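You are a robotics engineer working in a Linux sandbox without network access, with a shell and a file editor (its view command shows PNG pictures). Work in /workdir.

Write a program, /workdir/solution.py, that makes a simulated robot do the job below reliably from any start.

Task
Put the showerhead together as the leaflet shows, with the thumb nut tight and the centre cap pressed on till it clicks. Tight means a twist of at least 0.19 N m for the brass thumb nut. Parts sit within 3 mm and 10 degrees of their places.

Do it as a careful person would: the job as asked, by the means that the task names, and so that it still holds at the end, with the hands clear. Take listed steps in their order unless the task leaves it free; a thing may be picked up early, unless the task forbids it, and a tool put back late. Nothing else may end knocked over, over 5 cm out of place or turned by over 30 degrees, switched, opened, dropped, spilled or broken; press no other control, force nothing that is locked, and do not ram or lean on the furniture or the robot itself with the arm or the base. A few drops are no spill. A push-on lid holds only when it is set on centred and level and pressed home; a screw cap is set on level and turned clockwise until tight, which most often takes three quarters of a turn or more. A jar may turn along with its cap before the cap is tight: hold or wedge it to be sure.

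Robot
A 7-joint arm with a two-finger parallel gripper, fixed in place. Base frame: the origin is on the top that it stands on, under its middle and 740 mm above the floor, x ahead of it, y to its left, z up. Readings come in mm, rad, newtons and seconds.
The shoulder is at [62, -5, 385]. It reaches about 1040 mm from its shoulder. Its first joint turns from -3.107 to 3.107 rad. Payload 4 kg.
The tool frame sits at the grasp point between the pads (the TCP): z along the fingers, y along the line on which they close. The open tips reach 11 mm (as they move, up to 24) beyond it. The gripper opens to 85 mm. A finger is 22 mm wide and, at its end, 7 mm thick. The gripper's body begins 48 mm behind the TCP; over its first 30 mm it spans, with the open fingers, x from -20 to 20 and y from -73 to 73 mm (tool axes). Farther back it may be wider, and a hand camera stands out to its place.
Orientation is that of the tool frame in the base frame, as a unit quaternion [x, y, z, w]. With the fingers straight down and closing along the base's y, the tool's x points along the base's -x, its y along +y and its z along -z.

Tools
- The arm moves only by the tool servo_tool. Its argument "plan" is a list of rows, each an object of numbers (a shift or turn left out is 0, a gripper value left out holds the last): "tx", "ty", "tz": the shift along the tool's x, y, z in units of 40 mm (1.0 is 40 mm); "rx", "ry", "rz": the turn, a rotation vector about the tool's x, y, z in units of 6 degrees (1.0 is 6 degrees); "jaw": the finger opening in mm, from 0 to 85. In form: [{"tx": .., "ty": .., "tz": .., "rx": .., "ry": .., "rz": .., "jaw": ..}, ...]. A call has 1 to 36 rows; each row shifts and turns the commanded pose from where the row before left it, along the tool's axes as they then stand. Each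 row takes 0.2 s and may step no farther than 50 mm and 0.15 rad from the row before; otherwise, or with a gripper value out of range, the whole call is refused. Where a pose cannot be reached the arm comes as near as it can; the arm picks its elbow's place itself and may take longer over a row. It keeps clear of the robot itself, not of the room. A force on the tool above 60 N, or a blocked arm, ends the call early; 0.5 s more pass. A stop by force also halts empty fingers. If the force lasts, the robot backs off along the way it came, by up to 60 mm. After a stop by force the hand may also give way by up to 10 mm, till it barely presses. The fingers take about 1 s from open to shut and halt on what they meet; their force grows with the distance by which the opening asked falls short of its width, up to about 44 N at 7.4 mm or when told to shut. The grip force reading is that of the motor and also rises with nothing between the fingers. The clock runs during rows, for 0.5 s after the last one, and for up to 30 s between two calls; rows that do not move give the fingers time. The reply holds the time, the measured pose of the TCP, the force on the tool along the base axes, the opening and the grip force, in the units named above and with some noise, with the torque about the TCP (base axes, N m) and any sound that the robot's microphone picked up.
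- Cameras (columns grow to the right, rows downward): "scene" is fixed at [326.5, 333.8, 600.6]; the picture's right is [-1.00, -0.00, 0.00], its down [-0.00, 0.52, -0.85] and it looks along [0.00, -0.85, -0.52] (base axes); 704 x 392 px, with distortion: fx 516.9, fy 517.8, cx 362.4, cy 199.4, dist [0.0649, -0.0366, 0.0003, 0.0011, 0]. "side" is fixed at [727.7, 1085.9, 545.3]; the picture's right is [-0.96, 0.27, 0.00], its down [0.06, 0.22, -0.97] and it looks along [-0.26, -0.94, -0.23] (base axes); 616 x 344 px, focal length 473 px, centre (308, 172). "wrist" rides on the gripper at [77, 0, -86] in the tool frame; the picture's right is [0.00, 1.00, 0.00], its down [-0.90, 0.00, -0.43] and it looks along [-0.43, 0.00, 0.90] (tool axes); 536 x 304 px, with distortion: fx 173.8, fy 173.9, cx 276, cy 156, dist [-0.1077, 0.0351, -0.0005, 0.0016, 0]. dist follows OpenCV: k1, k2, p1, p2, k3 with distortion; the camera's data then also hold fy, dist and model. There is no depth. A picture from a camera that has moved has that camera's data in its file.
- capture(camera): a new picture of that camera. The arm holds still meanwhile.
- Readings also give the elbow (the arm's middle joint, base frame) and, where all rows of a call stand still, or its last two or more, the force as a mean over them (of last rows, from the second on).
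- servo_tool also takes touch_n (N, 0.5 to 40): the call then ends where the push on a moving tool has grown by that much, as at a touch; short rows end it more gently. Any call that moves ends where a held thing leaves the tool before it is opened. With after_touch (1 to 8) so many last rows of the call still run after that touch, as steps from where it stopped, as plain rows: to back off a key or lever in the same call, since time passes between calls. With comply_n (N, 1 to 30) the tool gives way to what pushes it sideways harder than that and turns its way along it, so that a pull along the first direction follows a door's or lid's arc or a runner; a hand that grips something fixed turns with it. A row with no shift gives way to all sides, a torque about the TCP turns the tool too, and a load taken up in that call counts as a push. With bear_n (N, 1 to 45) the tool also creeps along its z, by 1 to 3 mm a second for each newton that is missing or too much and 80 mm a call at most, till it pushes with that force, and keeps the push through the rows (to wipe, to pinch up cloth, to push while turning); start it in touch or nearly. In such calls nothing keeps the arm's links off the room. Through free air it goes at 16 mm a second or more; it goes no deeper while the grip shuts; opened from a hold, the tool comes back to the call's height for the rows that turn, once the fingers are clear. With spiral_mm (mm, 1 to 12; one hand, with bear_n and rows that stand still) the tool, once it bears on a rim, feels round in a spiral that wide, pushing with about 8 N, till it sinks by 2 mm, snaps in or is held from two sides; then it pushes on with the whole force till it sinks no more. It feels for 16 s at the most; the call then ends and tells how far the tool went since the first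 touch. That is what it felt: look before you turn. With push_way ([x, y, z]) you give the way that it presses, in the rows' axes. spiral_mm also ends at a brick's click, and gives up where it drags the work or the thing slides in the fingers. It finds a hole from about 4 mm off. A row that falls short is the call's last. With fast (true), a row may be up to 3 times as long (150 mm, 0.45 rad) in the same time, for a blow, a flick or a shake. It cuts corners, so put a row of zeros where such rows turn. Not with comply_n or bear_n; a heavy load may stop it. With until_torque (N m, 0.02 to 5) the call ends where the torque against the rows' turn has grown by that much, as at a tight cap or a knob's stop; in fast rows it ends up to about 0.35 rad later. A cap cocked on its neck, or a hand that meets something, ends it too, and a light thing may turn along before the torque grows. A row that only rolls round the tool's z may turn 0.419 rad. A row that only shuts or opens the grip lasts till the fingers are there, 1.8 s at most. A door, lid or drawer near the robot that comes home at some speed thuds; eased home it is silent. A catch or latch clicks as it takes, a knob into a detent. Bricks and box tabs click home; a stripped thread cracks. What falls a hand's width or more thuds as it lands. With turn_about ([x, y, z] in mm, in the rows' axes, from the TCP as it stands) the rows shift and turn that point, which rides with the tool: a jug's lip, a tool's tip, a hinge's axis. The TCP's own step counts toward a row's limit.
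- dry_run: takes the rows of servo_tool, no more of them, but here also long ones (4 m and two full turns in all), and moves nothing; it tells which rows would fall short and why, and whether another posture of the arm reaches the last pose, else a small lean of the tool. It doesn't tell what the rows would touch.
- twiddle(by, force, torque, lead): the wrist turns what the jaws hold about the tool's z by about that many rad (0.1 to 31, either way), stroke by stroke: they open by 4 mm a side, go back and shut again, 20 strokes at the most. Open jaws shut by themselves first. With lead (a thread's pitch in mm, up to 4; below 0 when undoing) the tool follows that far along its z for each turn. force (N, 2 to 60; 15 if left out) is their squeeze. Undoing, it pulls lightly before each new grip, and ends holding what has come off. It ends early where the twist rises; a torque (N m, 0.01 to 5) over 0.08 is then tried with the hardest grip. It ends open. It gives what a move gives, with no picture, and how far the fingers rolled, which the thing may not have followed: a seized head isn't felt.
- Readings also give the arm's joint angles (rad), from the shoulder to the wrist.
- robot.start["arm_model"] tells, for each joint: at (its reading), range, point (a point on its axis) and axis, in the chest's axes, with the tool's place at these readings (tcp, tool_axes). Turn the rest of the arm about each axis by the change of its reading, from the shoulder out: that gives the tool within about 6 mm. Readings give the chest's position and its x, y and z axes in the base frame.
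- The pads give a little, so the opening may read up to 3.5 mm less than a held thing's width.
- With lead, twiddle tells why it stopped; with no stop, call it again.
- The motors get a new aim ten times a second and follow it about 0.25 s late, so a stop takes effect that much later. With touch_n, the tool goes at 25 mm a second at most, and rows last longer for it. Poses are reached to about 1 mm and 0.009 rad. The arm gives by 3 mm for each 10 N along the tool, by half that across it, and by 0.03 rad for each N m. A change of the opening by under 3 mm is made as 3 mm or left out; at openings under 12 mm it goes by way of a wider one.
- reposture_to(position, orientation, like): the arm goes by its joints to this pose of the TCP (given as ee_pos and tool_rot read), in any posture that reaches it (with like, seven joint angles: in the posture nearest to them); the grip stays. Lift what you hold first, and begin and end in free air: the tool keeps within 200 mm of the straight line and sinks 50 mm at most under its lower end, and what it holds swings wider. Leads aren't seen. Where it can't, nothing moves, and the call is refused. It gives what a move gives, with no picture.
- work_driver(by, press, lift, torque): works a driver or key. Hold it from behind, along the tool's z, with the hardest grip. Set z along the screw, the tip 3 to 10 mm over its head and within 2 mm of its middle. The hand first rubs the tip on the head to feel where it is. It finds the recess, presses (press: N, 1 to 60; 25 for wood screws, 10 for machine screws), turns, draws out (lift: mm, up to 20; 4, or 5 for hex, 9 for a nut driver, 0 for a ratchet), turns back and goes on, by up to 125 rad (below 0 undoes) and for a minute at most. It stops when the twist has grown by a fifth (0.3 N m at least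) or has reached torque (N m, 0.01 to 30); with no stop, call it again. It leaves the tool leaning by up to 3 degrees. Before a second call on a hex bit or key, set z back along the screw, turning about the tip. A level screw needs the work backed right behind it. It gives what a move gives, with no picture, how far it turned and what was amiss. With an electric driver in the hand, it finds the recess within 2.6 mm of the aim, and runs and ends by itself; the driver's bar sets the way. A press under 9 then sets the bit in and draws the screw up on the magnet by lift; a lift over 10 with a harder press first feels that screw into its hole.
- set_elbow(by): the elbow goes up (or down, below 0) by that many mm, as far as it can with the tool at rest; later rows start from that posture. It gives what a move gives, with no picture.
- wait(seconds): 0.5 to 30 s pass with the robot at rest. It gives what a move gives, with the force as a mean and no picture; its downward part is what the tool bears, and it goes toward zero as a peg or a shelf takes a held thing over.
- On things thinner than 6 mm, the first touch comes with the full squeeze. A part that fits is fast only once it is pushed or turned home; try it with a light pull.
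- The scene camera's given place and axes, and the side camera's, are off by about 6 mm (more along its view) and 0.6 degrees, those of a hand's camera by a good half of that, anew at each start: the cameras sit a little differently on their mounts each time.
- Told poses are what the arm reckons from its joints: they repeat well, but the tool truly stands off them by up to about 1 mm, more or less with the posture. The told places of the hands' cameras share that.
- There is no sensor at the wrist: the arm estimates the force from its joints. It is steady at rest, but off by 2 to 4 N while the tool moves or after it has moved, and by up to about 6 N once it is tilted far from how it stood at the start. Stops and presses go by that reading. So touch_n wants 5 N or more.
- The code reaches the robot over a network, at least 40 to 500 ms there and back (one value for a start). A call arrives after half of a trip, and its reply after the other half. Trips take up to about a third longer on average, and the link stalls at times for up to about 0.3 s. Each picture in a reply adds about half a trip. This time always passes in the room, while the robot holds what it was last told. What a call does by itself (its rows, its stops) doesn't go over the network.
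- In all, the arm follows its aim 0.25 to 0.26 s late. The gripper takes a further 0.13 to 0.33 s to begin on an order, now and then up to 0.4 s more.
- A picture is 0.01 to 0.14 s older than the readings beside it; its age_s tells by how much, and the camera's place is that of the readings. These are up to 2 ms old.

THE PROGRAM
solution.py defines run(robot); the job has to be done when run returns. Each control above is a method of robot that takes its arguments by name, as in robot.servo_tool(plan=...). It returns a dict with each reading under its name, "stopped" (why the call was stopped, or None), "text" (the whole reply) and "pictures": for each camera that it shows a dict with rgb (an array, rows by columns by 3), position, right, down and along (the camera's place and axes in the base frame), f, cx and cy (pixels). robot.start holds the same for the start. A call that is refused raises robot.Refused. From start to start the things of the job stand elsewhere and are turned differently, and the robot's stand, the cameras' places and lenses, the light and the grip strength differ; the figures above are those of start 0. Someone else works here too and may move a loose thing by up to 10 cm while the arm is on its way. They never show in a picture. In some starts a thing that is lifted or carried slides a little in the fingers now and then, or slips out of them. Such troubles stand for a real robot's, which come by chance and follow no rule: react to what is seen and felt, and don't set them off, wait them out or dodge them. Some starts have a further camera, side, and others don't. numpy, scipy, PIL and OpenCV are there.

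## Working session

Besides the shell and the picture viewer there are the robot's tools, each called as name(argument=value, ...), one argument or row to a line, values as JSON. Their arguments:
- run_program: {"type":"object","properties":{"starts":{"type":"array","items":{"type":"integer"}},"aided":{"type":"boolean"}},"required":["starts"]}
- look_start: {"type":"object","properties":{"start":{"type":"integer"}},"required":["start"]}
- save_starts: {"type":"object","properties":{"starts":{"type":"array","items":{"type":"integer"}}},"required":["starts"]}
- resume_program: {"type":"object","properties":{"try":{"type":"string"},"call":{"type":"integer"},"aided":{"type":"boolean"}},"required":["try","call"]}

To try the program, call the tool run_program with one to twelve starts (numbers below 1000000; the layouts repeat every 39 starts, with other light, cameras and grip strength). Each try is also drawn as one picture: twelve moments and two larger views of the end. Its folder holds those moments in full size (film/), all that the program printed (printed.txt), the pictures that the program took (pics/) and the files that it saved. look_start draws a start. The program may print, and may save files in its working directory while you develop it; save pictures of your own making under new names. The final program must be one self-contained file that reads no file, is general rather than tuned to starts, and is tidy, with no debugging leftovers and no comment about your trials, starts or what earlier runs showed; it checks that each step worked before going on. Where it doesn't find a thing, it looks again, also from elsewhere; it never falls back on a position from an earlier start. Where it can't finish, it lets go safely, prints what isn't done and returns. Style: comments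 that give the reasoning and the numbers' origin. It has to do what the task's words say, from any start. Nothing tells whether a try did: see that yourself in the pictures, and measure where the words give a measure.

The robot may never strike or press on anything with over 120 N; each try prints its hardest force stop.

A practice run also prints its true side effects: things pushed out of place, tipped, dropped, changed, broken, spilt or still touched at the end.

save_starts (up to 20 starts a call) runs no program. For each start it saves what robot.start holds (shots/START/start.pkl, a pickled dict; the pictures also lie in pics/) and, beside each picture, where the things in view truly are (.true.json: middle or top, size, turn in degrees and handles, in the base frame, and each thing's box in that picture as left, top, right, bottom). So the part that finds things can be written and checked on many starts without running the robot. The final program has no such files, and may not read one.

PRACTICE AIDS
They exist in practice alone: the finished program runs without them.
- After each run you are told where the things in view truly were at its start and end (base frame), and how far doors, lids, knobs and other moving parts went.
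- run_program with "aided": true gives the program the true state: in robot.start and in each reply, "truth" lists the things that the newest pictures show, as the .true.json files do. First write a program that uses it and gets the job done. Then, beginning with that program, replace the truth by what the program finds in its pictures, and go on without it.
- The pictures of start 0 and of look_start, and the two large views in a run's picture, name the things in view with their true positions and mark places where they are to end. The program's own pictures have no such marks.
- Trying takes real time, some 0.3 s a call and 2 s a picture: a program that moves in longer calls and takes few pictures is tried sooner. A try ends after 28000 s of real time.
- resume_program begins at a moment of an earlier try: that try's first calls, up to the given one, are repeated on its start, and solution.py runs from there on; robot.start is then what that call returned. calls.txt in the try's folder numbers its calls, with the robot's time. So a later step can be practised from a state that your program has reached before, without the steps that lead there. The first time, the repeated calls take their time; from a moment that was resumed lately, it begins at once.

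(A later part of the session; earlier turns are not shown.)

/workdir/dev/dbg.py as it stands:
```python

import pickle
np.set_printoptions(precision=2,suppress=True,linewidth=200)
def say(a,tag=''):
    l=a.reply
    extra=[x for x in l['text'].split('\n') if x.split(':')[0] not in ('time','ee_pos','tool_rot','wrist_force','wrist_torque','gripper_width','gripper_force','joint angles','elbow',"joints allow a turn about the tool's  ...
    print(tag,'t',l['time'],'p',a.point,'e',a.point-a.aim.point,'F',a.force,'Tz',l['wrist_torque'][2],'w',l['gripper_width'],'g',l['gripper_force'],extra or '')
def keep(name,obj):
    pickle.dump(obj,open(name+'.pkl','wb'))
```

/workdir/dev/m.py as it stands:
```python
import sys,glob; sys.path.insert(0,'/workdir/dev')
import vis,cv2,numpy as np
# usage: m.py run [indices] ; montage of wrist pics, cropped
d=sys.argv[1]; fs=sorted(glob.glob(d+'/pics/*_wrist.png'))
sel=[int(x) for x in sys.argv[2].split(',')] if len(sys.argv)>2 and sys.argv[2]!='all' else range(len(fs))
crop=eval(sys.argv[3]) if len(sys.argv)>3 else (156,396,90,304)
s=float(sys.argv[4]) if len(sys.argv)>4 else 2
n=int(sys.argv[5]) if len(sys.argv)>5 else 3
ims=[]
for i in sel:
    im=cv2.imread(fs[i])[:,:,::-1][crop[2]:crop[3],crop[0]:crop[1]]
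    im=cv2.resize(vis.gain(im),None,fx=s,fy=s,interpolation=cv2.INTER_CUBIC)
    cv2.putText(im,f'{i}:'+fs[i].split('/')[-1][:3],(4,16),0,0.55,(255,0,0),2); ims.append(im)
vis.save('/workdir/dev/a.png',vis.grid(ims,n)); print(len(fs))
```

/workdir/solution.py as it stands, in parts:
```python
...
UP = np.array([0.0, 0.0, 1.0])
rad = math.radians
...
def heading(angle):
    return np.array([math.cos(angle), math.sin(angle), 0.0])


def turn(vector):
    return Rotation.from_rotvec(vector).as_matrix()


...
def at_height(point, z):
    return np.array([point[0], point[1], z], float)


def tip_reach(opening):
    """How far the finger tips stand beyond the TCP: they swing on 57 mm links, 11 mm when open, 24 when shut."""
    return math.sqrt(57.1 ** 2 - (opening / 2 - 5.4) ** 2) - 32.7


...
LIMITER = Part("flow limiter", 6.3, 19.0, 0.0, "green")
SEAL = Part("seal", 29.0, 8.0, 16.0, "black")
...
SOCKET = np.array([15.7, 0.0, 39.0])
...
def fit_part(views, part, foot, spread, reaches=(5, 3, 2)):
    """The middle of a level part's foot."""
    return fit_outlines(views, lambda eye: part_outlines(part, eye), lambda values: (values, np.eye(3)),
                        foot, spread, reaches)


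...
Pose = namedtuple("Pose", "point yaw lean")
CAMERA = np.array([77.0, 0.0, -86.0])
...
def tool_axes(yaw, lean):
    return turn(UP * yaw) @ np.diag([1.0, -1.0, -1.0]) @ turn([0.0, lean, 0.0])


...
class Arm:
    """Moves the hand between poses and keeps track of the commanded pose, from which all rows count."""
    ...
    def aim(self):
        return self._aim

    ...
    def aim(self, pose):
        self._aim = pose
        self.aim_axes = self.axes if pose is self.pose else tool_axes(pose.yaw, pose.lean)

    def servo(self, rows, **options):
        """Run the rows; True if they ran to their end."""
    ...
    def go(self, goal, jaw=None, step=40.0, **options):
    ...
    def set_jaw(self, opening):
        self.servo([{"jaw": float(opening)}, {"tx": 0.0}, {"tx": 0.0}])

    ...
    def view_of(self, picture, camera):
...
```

View /workdir/dev/a.png

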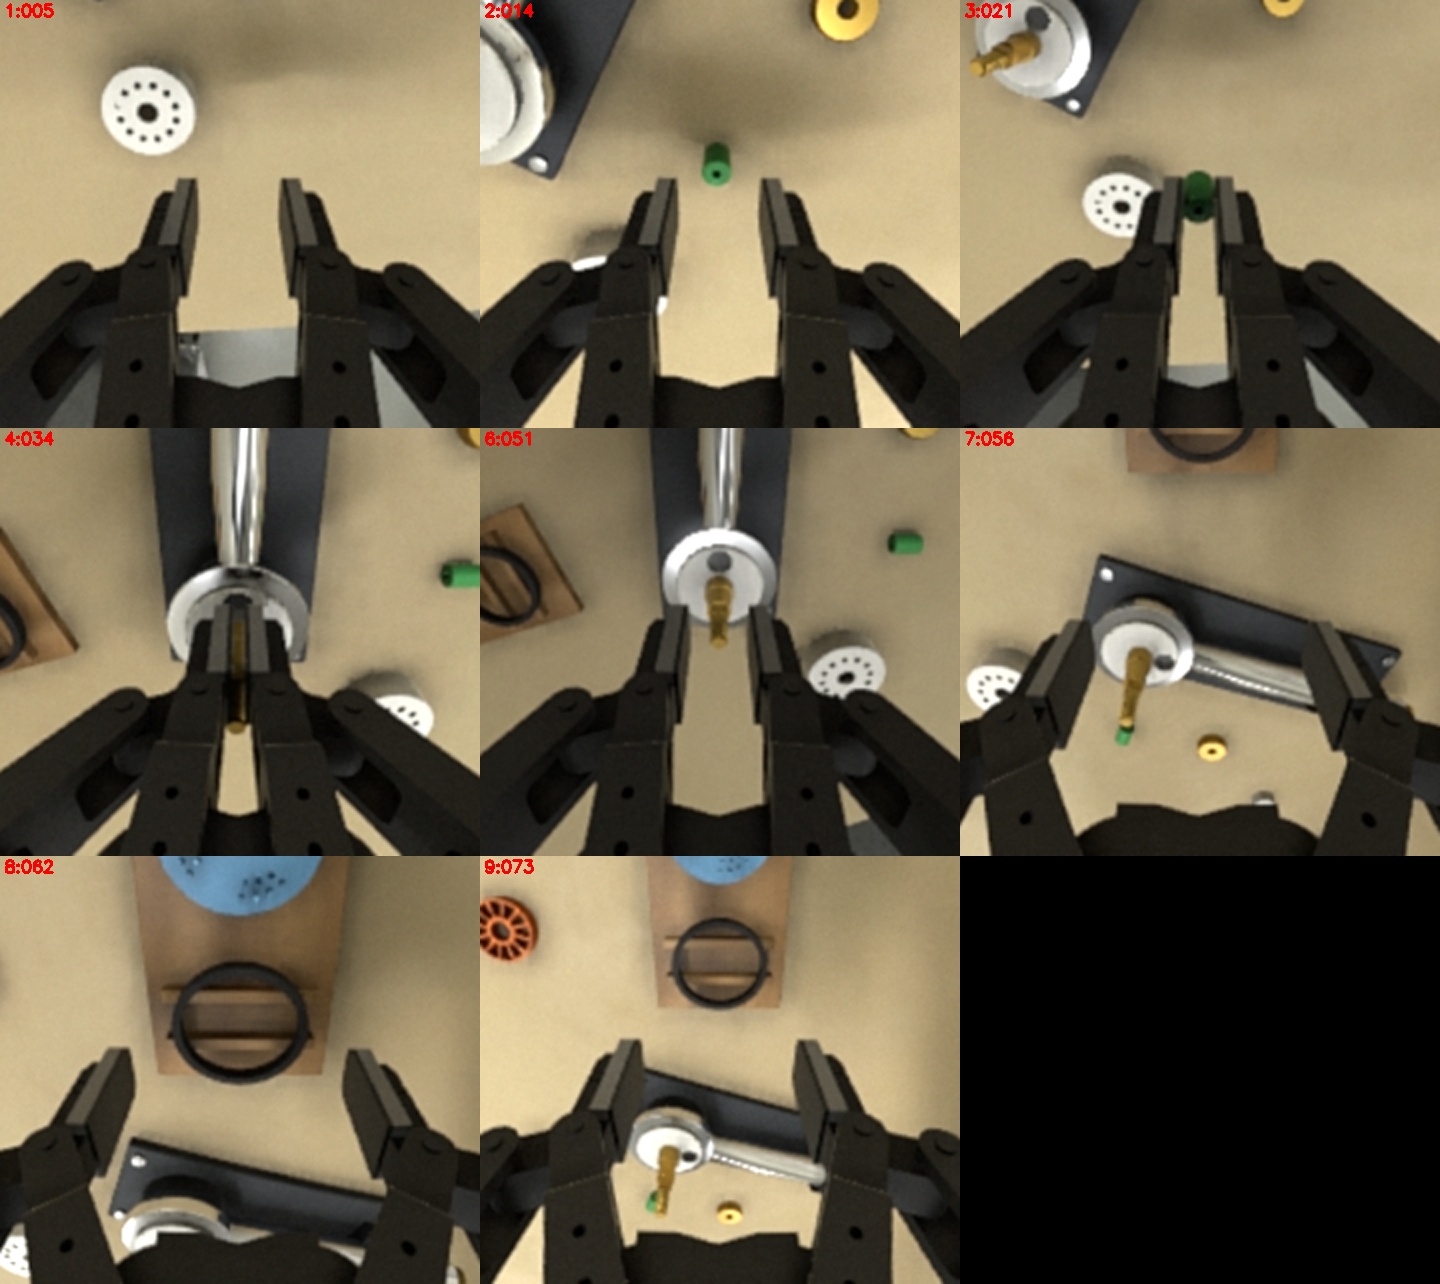

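```bash
cd /workdir; cat shots/4/pics/000_scene.true.json | head -c 1500; cat > dev/x.py <<'E'
LOG=open('log.txt','w')
_print=print
def print(*a): _print(*a,file=LOG); LOG.flush()
def cam_over(c,z,yaw,lean=0.):
    R=tool_axes(yaw,lean); o=R@CAMERA
    return Pose(np.array([c[0]-o[0],c[1]-o[1],z]),yaw,lean)
M4=[318.28456,-458.63392,3.31864,0.22139,-3.07454,-0.56827,-0.00428,0.00394,-0.00398]
def settle(a,goal,tol=0.35,n=4,**k):
    a.go(goal,**k)
    for i in range(n):
        e=goal.point-a.point
        if np.hypot(*e[:2])<tol and abs(e[2])<0.7: break
        a.go(Pose(a.aim.point+0.8*e,goal.yaw,goal.lean))
def shift(a,d,**k): return a.go(Pose(a.aim.point+np.array(d,float),a.aim.yaw,a.aim.lean),**k)
def look(a,*names):
    r=a.robot.capture(camera='wrist'); v=a.view_of(r['pictures']['wrist'],'wrist')
    v.truth=r.get('truth')
    for t in v.truth or []:
        if any(n in t['name'] for n in names): print('   truth',{k:x for k,x in t.items() if k!='box'},'tcp',a.point)
    return v
def inhand(a,part,held):
    v=look(a,part.name); e=a.point+a.axes@held
    f=fit_part([v],part,e,[5,5,.01]); g=fit_part([v],part,e,[5,5,5]); print('inhand',held,'exp',e,(f.values-e)@a.axes,round(f.share,2),round(f.error,2),(g.values-e)@a.axes,round(g.share,2),round(g.error,2))
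    return v
def approach(a,part,c,yaw,lean,tipz,xoff=0,opening=None):
    a.go(Pose(at_height(a.point,135),a.aim.yaw,a.aim.lean)); a.aim=a.pose
    g=cam_over(c,130,yaw,lean)
    a.go(g,jaw=opening or min(85,2*part.radius+18)); a.set_jaw(opening or min(85,2*part.radius+18))
    v=look(a,part.name)
    f=fit_part([v],part,at_height(c,part.rest),[10,10,.01]); print('top',f)
    foot=f.values; R=tool_axes(yaw,lean)
    tcp=foot+UP*tipz+xoff*heading(yaw)-R[:,2]*tip_reach(2*part.radius)
    a.go(Pose(at_height(tcp,130),yaw,lean)); settle(a,Pose(tcp+UP*25,yaw,lean))
    settle(a,Pose(tcp,yaw,lean),step=15); say(a,'down')
    return foot,v
def pick(a,part,c,yaw,lean,tipz,jaw=0,xoff=0,opening=None):
    foot,v=approach(a,part,c,yaw,lean,tipz,xoff,opening)
    a.set_jaw(jaw); say(a,'grip')
    held=(foot-a.point)@a.axes
    inhand(a,part,held)
    shift(a,[0,0,25],step=10); a.go(Pose(at_height(a.aim.point,140),yaw,lean)); say(a,'up')
    inhand(a,part,held)
    return held
def over(a,held,target,yaw,lean,**k):
    R=tool_axes(yaw,lean); settle(a,Pose(np.array(target,float)-R@held,yaw,lean),**k)
def foot(a,held): return a.point+a.axes@held
def still(n): return [{'tx':0.0}]*n
def bear(a,n,rows=5,**k):
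    a.servo(still(rows),bear_n=n,**k); say(a,f'bear{n}'); a.aim=Pose(a.point+a.axes[:,2]*0.3*n,a.aim.yaw,a.aim.lean)
def feel(a,held,ref,depth,step=2,limit=8):
    f0=a.force[2]
    for i in range(int(depth/step)):
        shift(a,[0,0,-step]); print('  foot',foot(a,held)-ref,'F',a.force,'w',a.opening,a.reply['stopped'] or '', [x for x in a.reply['text'].split('\n') if 'sound' in x or 'hear' in x])
        if a.force[2]-f0>limit: break
E
cat > dev/e6.py <<'E'
def run(robot):
    a=Arm(robot); a.mount=np.array(M4[3:]); B=np.array([*M4[:2],0]); by=M4[2]
    held=pick(a,LIMITER,(293,-359),by+rad(30),0,8,xoff=3)
    S=B+turn(UP*by)@SOCKET
    over(a,held,at_height(S,100),by,0); say(a,'over')
    over(a,held,S+UP*4,by,0,step=15); inhand(a,LIMITER,held); say(a,'above')
    feel(a,held,S,20)
    inhand(a,LIMITER,held)
    a.set_jaw(22); say(a,'open'); look(a,'limiter'); shift(a,[0,0,70],step=15); look(a,'limiter')
    c,v=approach(a,SEAL,(358,-602),rad(-60),0,1.0)
    for j in (56,53,50,46):
        a.set_jaw(j); say(a,f'jaw{j}'); look(a,'seal')
    a.set_jaw(53); held=(c-a.point)@a.axes
    shift(a,[0,0,25],step=10); say(a,'up'); inhand(a,SEAL,held)
E
cat src/p*.py dev/dbg.py dev/x.py dev/e6.py > solution.py
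```

```text
{"time_s": 0.0, "things": [{"name": "green flow limiter", "centre": [293.0, -359.0, 10.0], "size": [13.0, 13.0, 19.0], "yaw": -73.0, "tilt": 0, "foot_top_z": [0.0, 19.0], "box": [415, 304, 423, 315]}, {"name": "black seal", "centre": [358.0, -602.0, 20.0], "size": [58.0, 58.0, 8.0], "yaw": 120.0, "tilt": 0, "foot_top_z": [16.0, 24.0], "box": [364, 183, 393, 208]}, {"name": "orange rotor", "centre": [489.0, -548.0, 5.0], "size": [42.0, 42.0, 10.0], "yaw": 133.0, "tilt": 0, "foot_top_z": [0.0, 10.0], "box": [300, 212, 323, 232]}, {"name": "white spray chamber", "centre": [388.0, -352.0, 11.0], "size": [58.0, 58.0, 21.0], "yaw": 114.0, "tilt": 0, "foot_top_z": [0.0, 21.0], "box": [346, 295, 381, 332]}, {"name": "blue nozzle mat", "centre": [397.0, -669.0, 25.0], "size": [57.0, 57.0, 9.0], "yaw": 140.0, "tilt": 0, "foot_top_z": [20.0, 29.0], "box": [345, 159, 373, 181]}, {"name": "chrome face plate", "centre": [436.0, -737.0, 22.0], "size": [58.0, 58.0, 4.0], "yaw": 105.0, "tilt": 0, "foot_top_z": [20.0, 24.0], "box": [327, 136, 354, 156]}, {"name": "brass thumb nut", "centre": [208.0, -365.0, 5.0], "size": [26.0, 26.0, 10.0], "yaw": 54.0, "tilt": 0, "foot_top_z": [0.0, 10.0], "box": [460, 300, 476, 315]}, {"name": "white centre cap", "centre": [114.0, -313.0, 7.0], "size": [24.0, 24.0, 13.0], "yaw": 27.0, "tilt": 0, "foot_top_z": [0.0, 13.0], "box": [521, 329, 538, 345]}, {"name": "leaflet", "centre": [35.0, -691.0, 133.0], "size": [420.0, 193.0, 265.0], "yaw": 131.0, "tilt": 0,
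```

run_program(
  starts=[4],
  aided=true,
)

```text
start 4: the program ran to its end; ended at 63 s after 56 calls; force stops 0; side effects: none; picture: runs/008_start4/film.png
truly, at the start (base frame, mm): green flow limiter middle [293.0, -359.0, 10.0], turned -73.0 degrees; black seal middle [358.0, -602.0, 20.0], turned 120.0 degrees; orange rotor middle [489.0, -548.0, 5.0], turned 133.0 degrees; white spray chamber middle [388.0, -352.0, 11.0], turned 114.0 degrees; blue nozzle mat middle [397.0, -669.0, 25.0], turned 140.0 degrees; chrome face plate middle [436.0, -737.0, 22.0], turned 105.0 degrees; brass thumb nut middle [208.0, -365.0, 5.0], turned 54.0 degrees; white centre cap middle [114.0, -313.0, 7.0], turned 27.0 degrees; leaflet middle [35.0, -691.0, 133.0], turned 131.0 degrees
truly, at the end (base frame, mm): green flow limiter middle [302.0, -462.0, 41.0], turned -100.0 degrees; black seal middle [358.0, -602.0, 20.0], turned 120.0 degrees; orange rotor middle [489.0, -548.0, 5.0], turned 133.0 degrees; white spray chamber middle [388.0, -352.0, 11.0], turned 114.0 degrees; blue nozzle mat middle [397.0, -669.0, 25.0], turned 140.0 degrees; chrome face plate middle [436.0, -737.0, 22.0], turned 105.0 degrees; brass thumb nut middle [208.0, -365.0, 5.0], turned 54.0 degrees; white centre cap middle [114.0, -313.0, 7.0], turned 27.0 degrees; oak peg board middle [397.0, -669.0, 13.0], turned 120.0 degrees; leaflet middle [35.0, -691.0, 133.0], turned 131.0 degrees
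```

```bash
cd /workdir; cat runs/008_start4/log.txt; python3 dev/m.py runs/008_start4 2,3,4,5,6,7,9,10,11,12,13,14 "(176,376,110,270)" 2 4
```

```text
   truth {'name': 'green flow limiter', 'centre': [293.0, -359.0, 10.0], 'size': [13.0, 13.0, 19.0], 'yaw': -73.0, 'tilt': 0, 'foot_top_z': [0.0, 19.0]} tcp [ 352.3 -308.7  129.3]
top Fit(values=array([ 292.89, -357.93,   -0.  ]), share=1.0, error=0.09750427657157307)
down t 12.8 p [ 290.7 -360.1   31.7] e [ 0.11 -0.24 -0.69] F [ 1.7 -1.   0.6] Tz 0.21 w 30.8 g 0.0 
grip t 14.8 p [ 290.8 -360.1   31.7] e [ 0.21 -0.24 -0.69] F [ 1.91 -0.92  0.58] Tz 0.16 w 12.7 g 35.7 
   truth {'name': 'green flow limiter', 'centre': [293.0, -359.0, 10.0], 'size': [13.0, 13.0, 19.0], 'yaw': -73.0, 'tilt': 0, 'foot_top_z': [0.0, 19.0]} tcp [ 290.8 -360.1   31.7]
inhand [-3.1   0.42 31.69] exp [ 292.89 -357.93   -0.  ] [ 0.31  0.61 -0.  ] 0.71 0.57 [-3.45  0.34  4.82] 0.96 0.16
up t 17.9 p [ 291.1 -359.3  139.9] e [ 0.51  0.56 -0.1 ] F [ 2.9 -1.1  0.4] Tz 0.15 w 12.7 g 14.7 
   truth {'name': 'green flow limiter', 'centre': [293.0, -358.0, 117.0], 'size': [13.0, 13.0, 19.0], 'yaw': -73.0, 'tilt': 0, 'foot_top_z': [108.0, 127.0]} tcp [ 291.1 -359.3  139.9]
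inhand [-3.1   0.42 31.69] exp [ 293.19 -357.13  108.2 ] [ 0.47  0.69 -0.  ] 0.52 0.6 [-5.21  0.39  8.24] 1.0 0.11
over t 20.2 p [ 299.8 -462.3  131.1] e [-0.06  0.06 -0.59] F [ 1.7 -0.4 -0.3] Tz 0.15 w 12.7 g 35.6 
   truth {'name': 'green flow limiter', 'centre': [302.0, -462.0, 52.0], 'size': [13.0, 13.0, 19.0], 'yaw': -103.0, 'tilt': 0, 'foot_top_z': [43.0, 62.0]} tcp [ 299.5 -462.1   74.2]
inhand [-3.1   0.42 31.69] exp [ 302.35 -461.22   42.5 ] [0.37 0.88 0.  ] 0.74 0.17 [-1.06  0.86  2.05] 0.78 0.18
above t 25.6 p [ 299.5 -462.1   74.2] e [-0.29  0.36 -0.93] F [ 1.  -0.9  0. ] Tz 0.14 w 12.7 g 36.0 
  foot [-0.28  0.08  2.4 ] F [ 1.3 -0.8  0. ] w 12.7  []
  foot [ 0.02 -0.22 -0.3 ] F [ 0.6 -1.2  0.4] w 12.7  []
  foot [-0.08 -0.52 -2.7 ] F [ 0.7 -1.5  0.6] w 12.7  []
  foot [-0.28 -0.22 -3.6 ] F [ 0.6 -0.9  0.6] w 12.7  []
  foot [ 0.02 -0.22 -6.3 ] F [ 0.1 -0.3  0.7] w 12.7  []
  foot [ 0.02 -0.22 -6.7 ] F [0.  0.7 4.2] w 12.7  []
  foot [ 0.19 -0.41 -6.7 ] F [-0.5  1.7  6.7] w 12.7  []
  foot [ 0.19 -0.41 -6.7 ] F [-1.2  1.6 10.8] w 12.7  []
   truth {'name': 'green flow limiter', 'centre': [302.0, -463.0, 42.0], 'size': [13.0, 13.0, 19.0], 'yaw': -103.0, 'tilt': 0, 'foot_top_z': [32.0, 51.0]} tcp [ 300.1 -462.7   64. ]
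inhand [-3.1   0.42 31.69] exp [ 303.02 -461.81   32.3 ] [0.76 0.17 0.  ] 0.54 0.19 [-18.21  -0.01  21.23] 0.7 0.33
open t 36.4 p [ 300.  -462.5   64. ] e [ 0.21 -0.04  4.87] F [0.39 0.11 0.96] Tz 0.15 w 22.4 g 0.1 
   truth {'name': 'green flow limiter', 'centre': [302.0, -462.0, 41.0], 'size': [13.0, 13.0, 19.0], 'yaw': -100.0, 'tilt': 0, 'foot_top_z': [31.0, 50.0]} tcp [ 300.  -462.5   64. ]
   truth {'name': 'green flow limiter', 'centre': [302.0, -462.0, 41.0], 'size': [13.0, 13.0, 19.0], 'yaw': -100.0, 'tilt': 0, 'foot_top_z': [31.0, 50.0]} tcp [ 300.1 -462.7  128.8]
   truth {'name': 'black seal', 'centre': [358.0, -602.0, 20.0], 'size': [58.0, 58.0, 8.0], 'yaw': 120.0, 'tilt': 0, 'foot_top_z': [16.0, 24.0]} tcp [ 320.  -535.3  129.8]
top Fit(values=array([ 357.42, -600.75,   16.  ]), share=0.9573170731707317, error=0.32237022126995923)
down t 51.1 p [ 357.1 -600.7   36.2] e [ 0.23 -0.23 -0.24] F [0.4 0.4 1.7] Tz 0.1 w 76.0 g 0.0 
jaw56 t 52.9 p [ 357.3 -600.7   36.4] e [ 0.43 -0.23 -0.04] F [0.48 0.44 1.65] Tz 0.1 w 56.0 g 0.0 
   truth {'name': 'black seal', 'centre': [358.0, -601.0, 20.0], 'size': [58.0, 58.0, 8.0], 'yaw': 120.0, 'tilt': 0, 'foot_top_z': [16.0, 24.0]} tcp [ 357.3 -600.7   36.4]
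jaw53 t 54.9 p [ 357.2 -600.8   36.4] e [ 0.33 -0.33 -0.04] F [0.55 0.37 1.95] Tz 0.13 w 53.6 g 0.8 
   truth {'name': 'black seal', 'centre': [358.0, -601.0, 20.0], 'size': [58.0, 58.0, 8.0], 'yaw': 120.0, 'tilt': 0, 'foot_top_z': [16.0, 24.0]} tcp [ 357.2 -600.8   36.4]
jaw50 t 57.2 p [ 357.1 -600.9   36.7] e [ 0.23 -0.43  0.26] F [0.2  0.38 2.23] Tz 0.12 w 49.6 g 1.1 
   truth {'name': 'black seal', 'centre': [358.0, -601.0, 20.0], 'size': [58.0, 58.0, 8.0], 'yaw': 120.0, 'tilt': 0, 'foot_top_z': [16.0, 24.0]} tcp [ 357.1 -600.9   36.7]
jaw46 t 59.3 p [ 357.1 -600.9   37.2] e [ 0.23 -0.43  0.76] F [0.12 0.33 2.63] Tz 0.04 w 46.1 g 0.9 
   truth {'name': 'black seal', 'centre': [358.0, -601.0, 20.0], 'size': [58.0, 58.0, 8.0], 'yaw': 120.0, 'tilt': 0, 'foot_top_z': [16.0, 24.0]} tcp [ 357.1 -600.9   37.2]
up t 62.9 p [ 356.8 -600.8   61.4] e [-0.07 -0.33 -0.04] F [3.2 0.1 0.5] Tz 0.01 w 52.8 g 0.1 
   truth {'name': 'black seal', 'centre': [358.0, -602.0, 20.0], 'size': [58.0, 58.0, 8.0], 'yaw': 120.0, 'tilt': 0, 'foot_top_z': [16.0, 24.0]} tcp [ 356.8 -600.8   61.4]
inhand [ 0.12 -0.3  20.3 ] exp [ 357.12 -600.75   41.1 ] [ 1.49 -0.42 -0.  ] 0.09 0.72 [ 1.61 -0.37 -0.34] 0.09 0.79Traceback (most recent call last):
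  File "/workdir/dev/m.py", line 11, in <module>
    im=cv2.imread(fs[i])[:,:,::-1][crop[2]:crop[3],crop[0]:crop[1]]
                  ~~^^^
IndexError: list index out of range
```

View /workdir/dev/a.png

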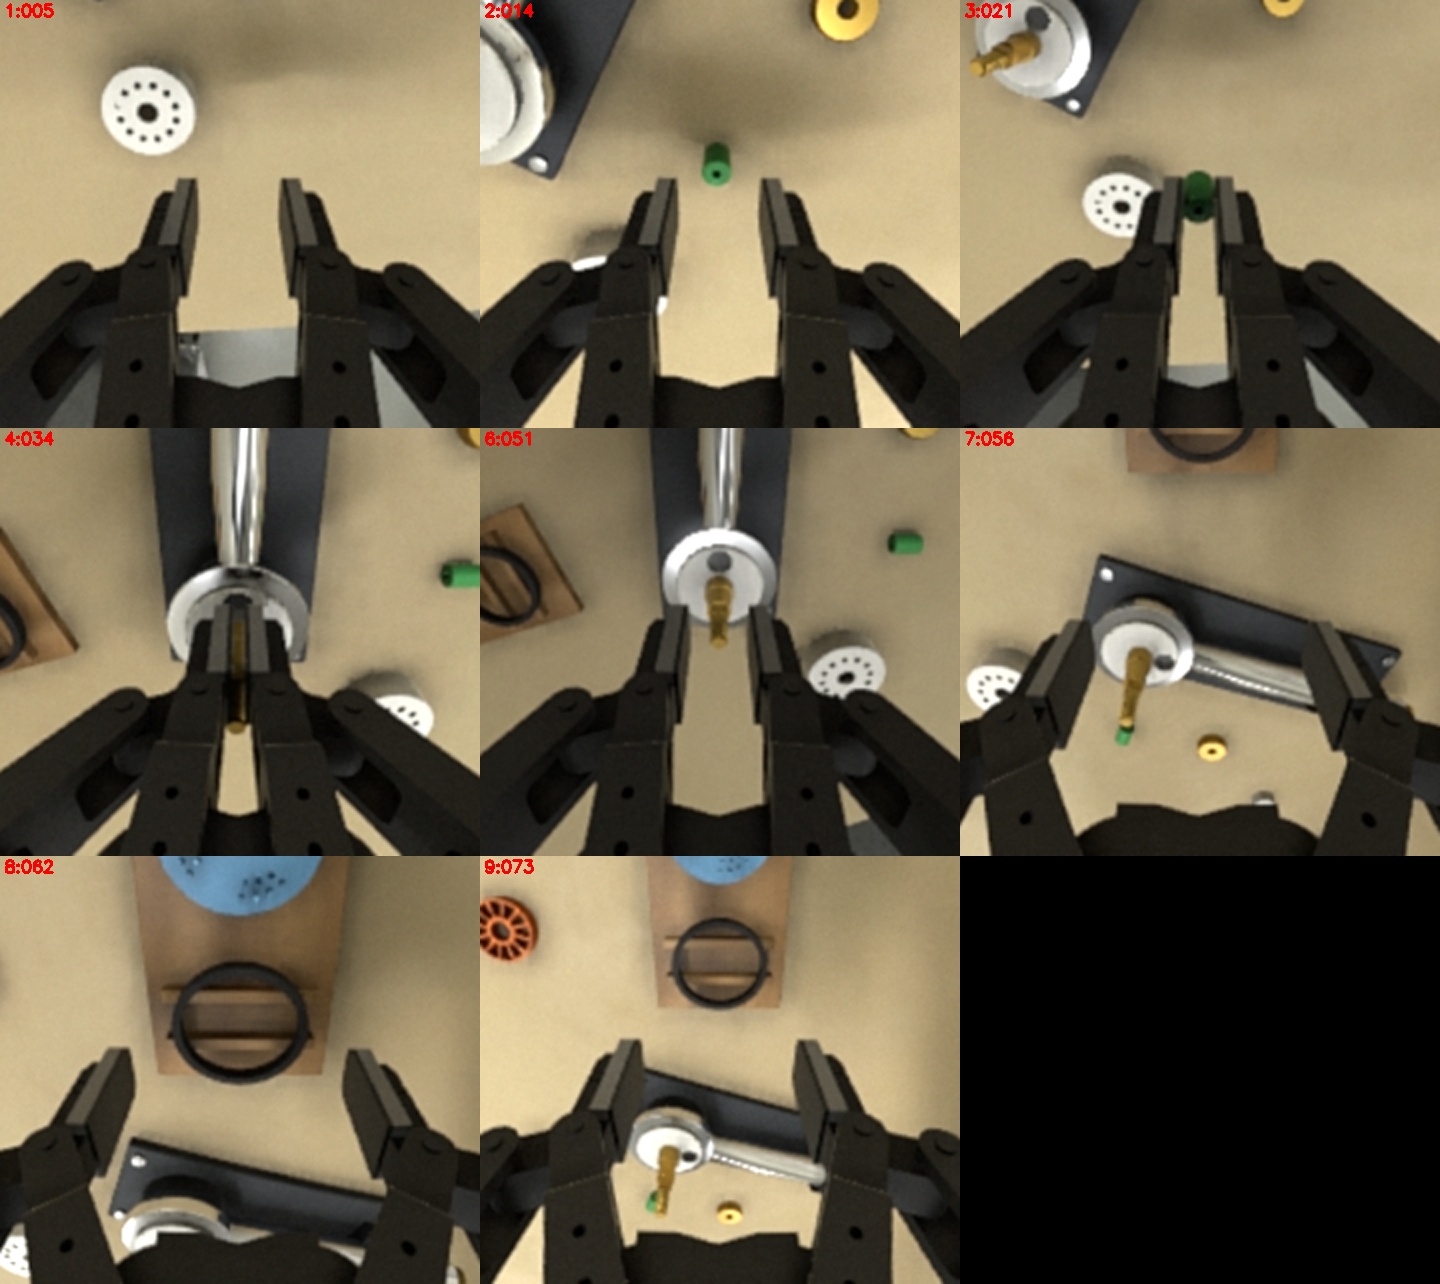

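```bash
cd /workdir; python3 dev/m.py runs/008_start4 2,3,4,5,7,9,10,11,12,13 "(176,376,110,270)" 1.8 4
```

```text
14
```

View /workdir/dev/a.png

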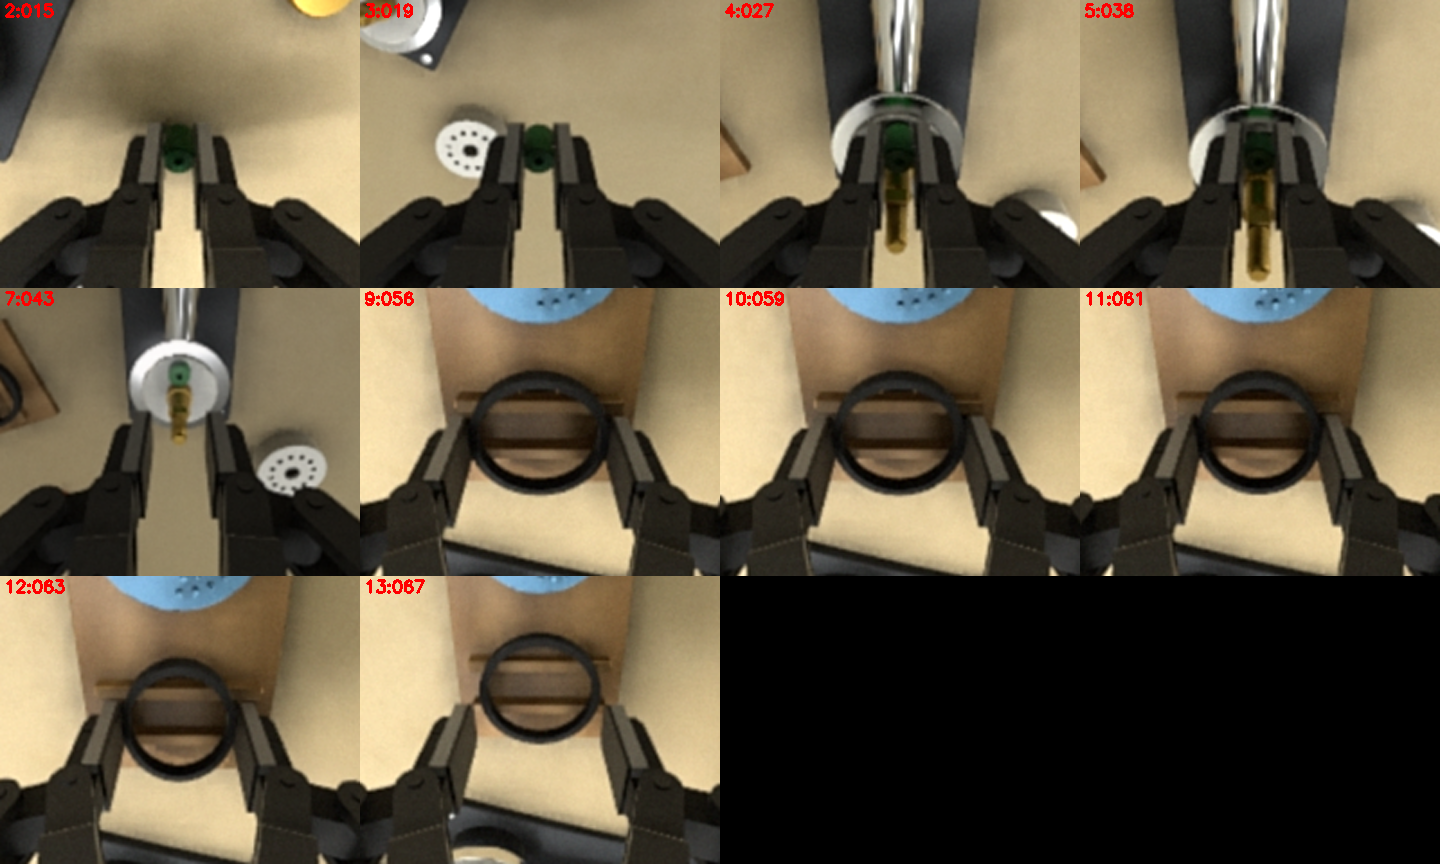

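View /workdir/runs/008_start4/film.png

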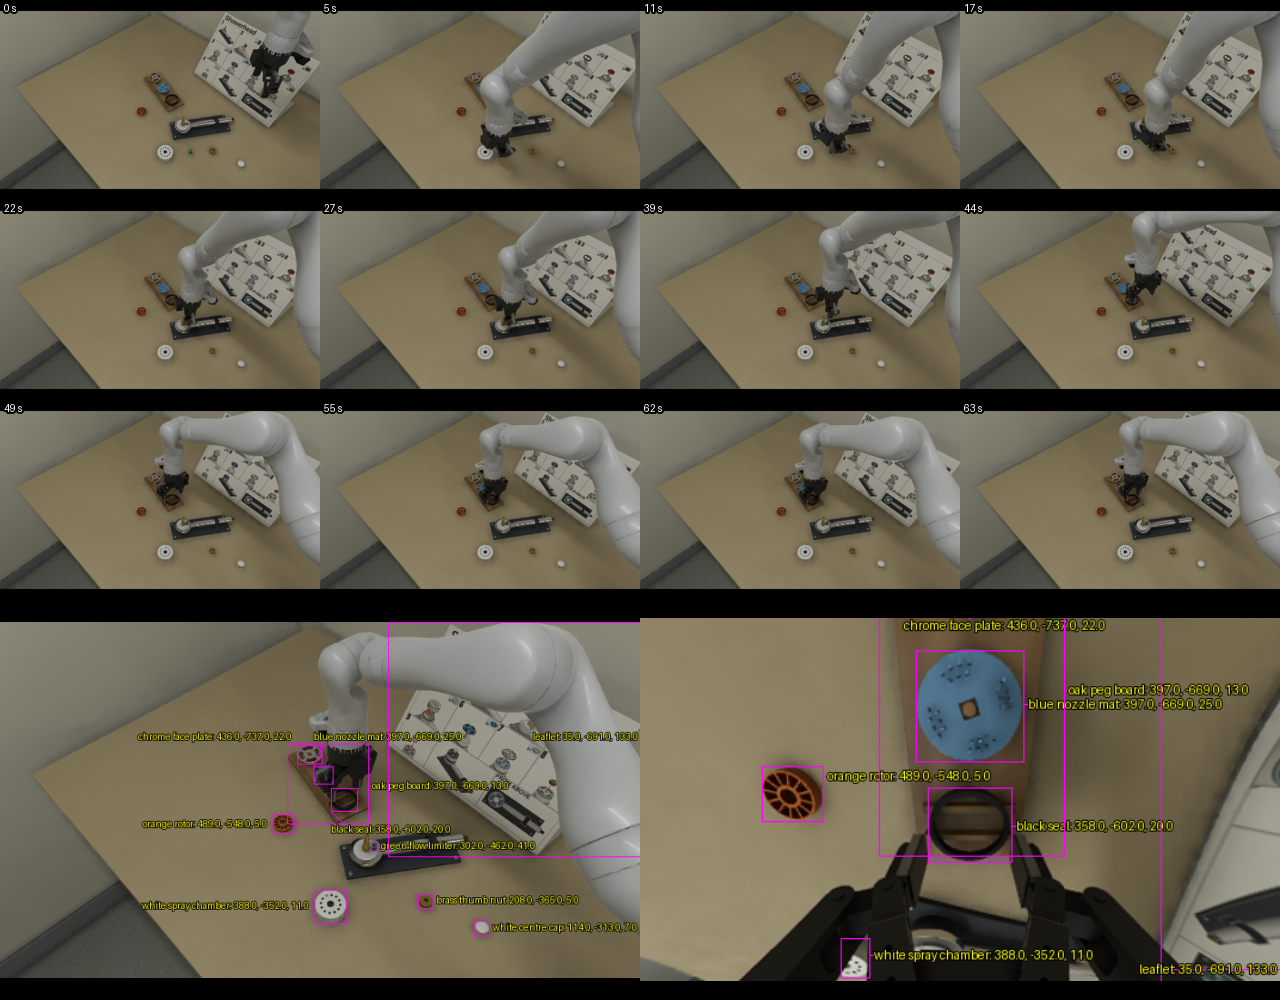

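View /workdir/dev/leaf.png

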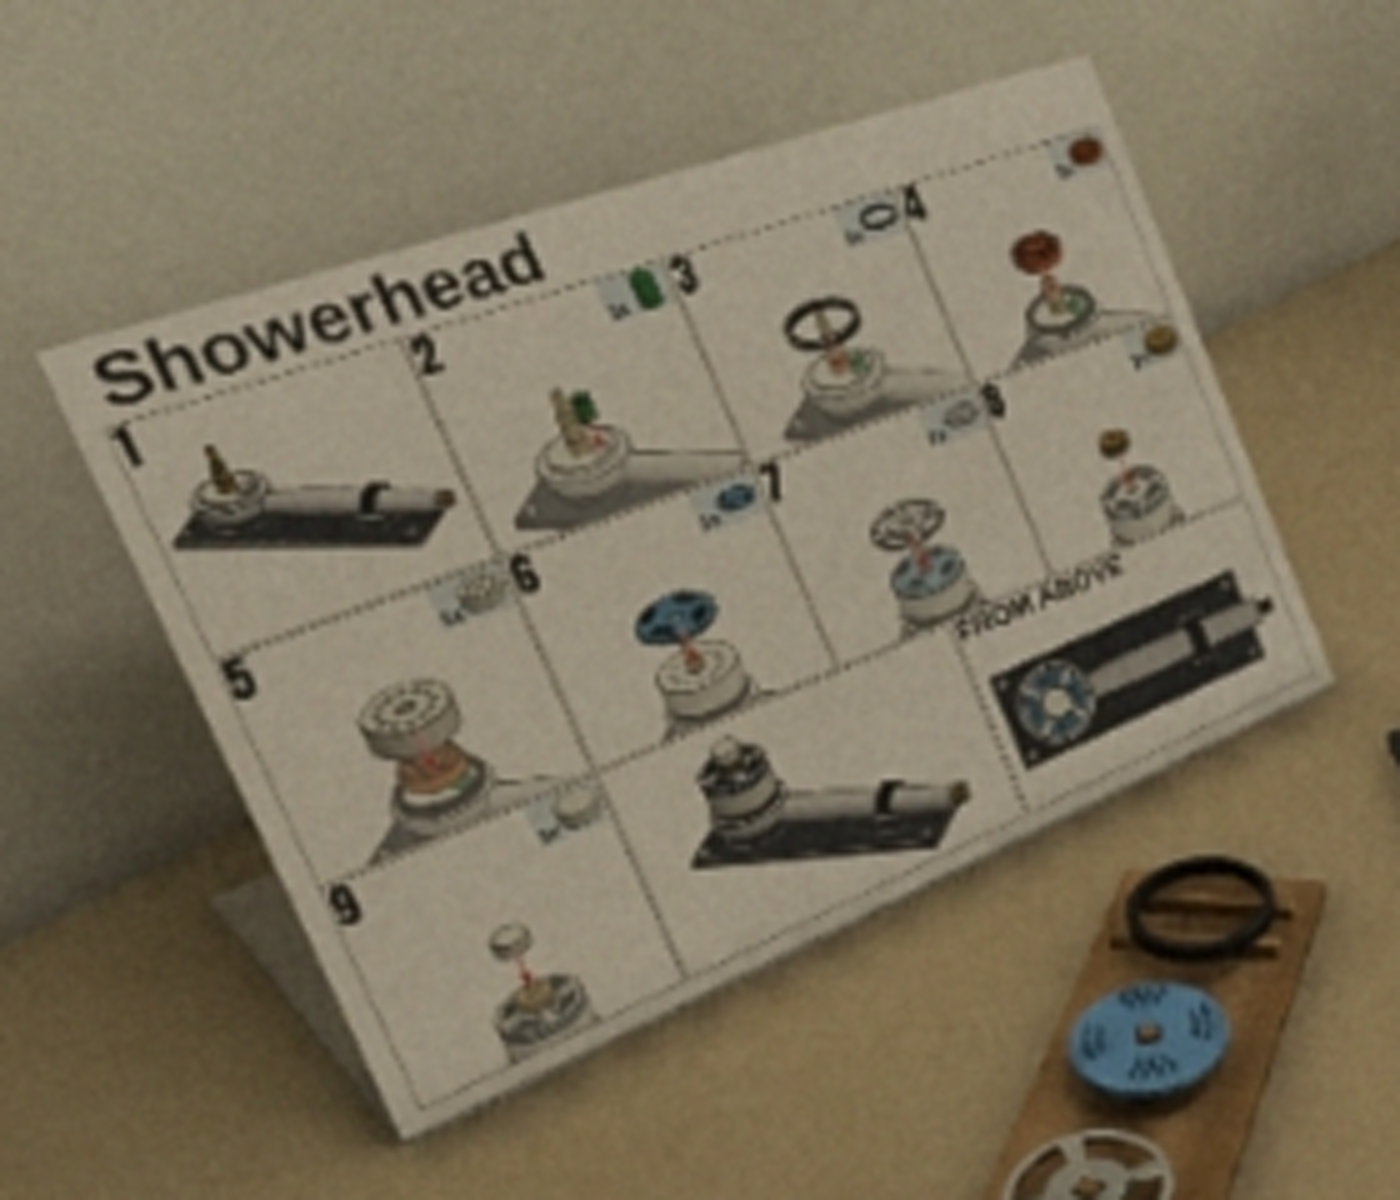

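```bash
cd /workdir; sed -n 30,42p runs/008_start4/calls.txt; cat > dev/e7.py <<'E'
def run(robot):
    a=Arm(robot); a.mount=np.array(M4[3:]); B=np.array([*M4[:2],0]); by=M4[2]
    S=B+turn(UP*by)@SOCKET
    a.set_jaw(0)
    held=np.array([-6,0,24.3])
    over(a,held,at_height(S,56),by,0,step=15); say(a,'above')
    feel(a,held,B,20,limit=22); look(a,'limiter')
    shift(a,[0,0,70],step=15); look(a,'limiter')
    c,v=approach(a,SEAL,(358,-602),rad(-60),0,1.0)
    held=(c-a.point)@a.axes
    for j in (54,51,48,44):
        a.set_jaw(j); say(a,f'jaw{j}')
        shift(a,[0,0,12],step=6); say(a,'up'); inhand(a,SEAL,held)
        shift(a,[0,0,-12],step=6); a.set_jaw(66); look(a,'seal')
    a.set_jaw(48)
    shift(a,[0,0,25],step=10); a.go(Pose(at_height(a.aim.point,140),a.aim.yaw,0)); say(a,'up'); inhand(a,SEAL,held)
    over(a,held,at_height(B,110),by+rad(90),0); say(a,'over'); inhand(a,SEAL,held)
    over(a,held,at_height(B,54),by+rad(90),0,step=15); say(a,'over'); inhand(a,SEAL,held)
    feel(a,held,B,24,limit=5); inhand(a,SEAL,held)
    a.set_jaw(58); say(a,'open'); inhand(a,SEAL,held)
    a.set_jaw(70); say(a,'open'); inhand(a,SEAL,held)
    shift(a,[0,0,70],step=15); look(a,'seal')
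E
cat src/p*.py dev/dbg.py dev/x.py dev/e7.py > solution.py
```

```text
30 32.8 s servo_tool
31 33.8 s servo_tool
32 34.0 s capture
33 36.4 s servo_tool
34 36.7 s capture
35 38.6 s servo_tool
36 38.9 s capture
37 40.0 s servo_tool
38 43.7 s servo_tool
39 45.1 s servo_tool
40 45.3 s capture
41 46.8 s servo_tool
42 48.1 s servo_tool
```

resume_program(
  try="runs/008_start4",
  call=35,
  aided=true,
)

```text
start 4: the program ran to its end; ended at 134 s after 85 calls; force stops 0; side effects: none; picture: runs/009_start4/film.png
truly, at the start (base frame, mm): green flow limiter middle [293.0, -359.0, 10.0], turned -73.0 degrees; black seal middle [358.0, -602.0, 20.0], turned 120.0 degrees; orange rotor middle [489.0, -548.0, 5.0], turned 133.0 degrees; white spray chamber middle [388.0, -352.0, 11.0], turned 114.0 degrees; blue nozzle mat middle [397.0, -669.0, 25.0], turned 140.0 degrees; chrome face plate middle [436.0, -737.0, 22.0], turned 105.0 degrees; brass thumb nut middle [208.0, -365.0, 5.0], turned 54.0 degrees; white centre cap middle [114.0, -313.0, 7.0], turned 27.0 degrees; leaflet middle [35.0, -691.0, 133.0], turned 131.0 degrees
truly, at the end (base frame, mm): green flow limiter middle [302.0, -462.0, 41.0], turned -100.0 degrees; black seal middle [361.0, -605.0, 20.0], turned 120.0 degrees; orange rotor middle [489.0, -548.0, 5.0], turned 133.0 degrees; white spray chamber middle [388.0, -352.0, 11.0], turned 114.0 degrees; blue nozzle mat middle [399.0, -673.0, 25.0], turned 140.0 degrees; chrome face plate middle [438.0, -740.0, 22.0], turned 105.0 degrees; brass thumb nut middle [208.0, -365.0, 5.0], turned 54.0 degrees; white centre cap middle [114.0, -313.0, 7.0], turned 27.0 degrees; oak peg board middle [399.0, -673.0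, 13.0], turned 120.0 degrees; leaflet middle [35.0, -691.0, 133.0], turned 131.0 degrees
```

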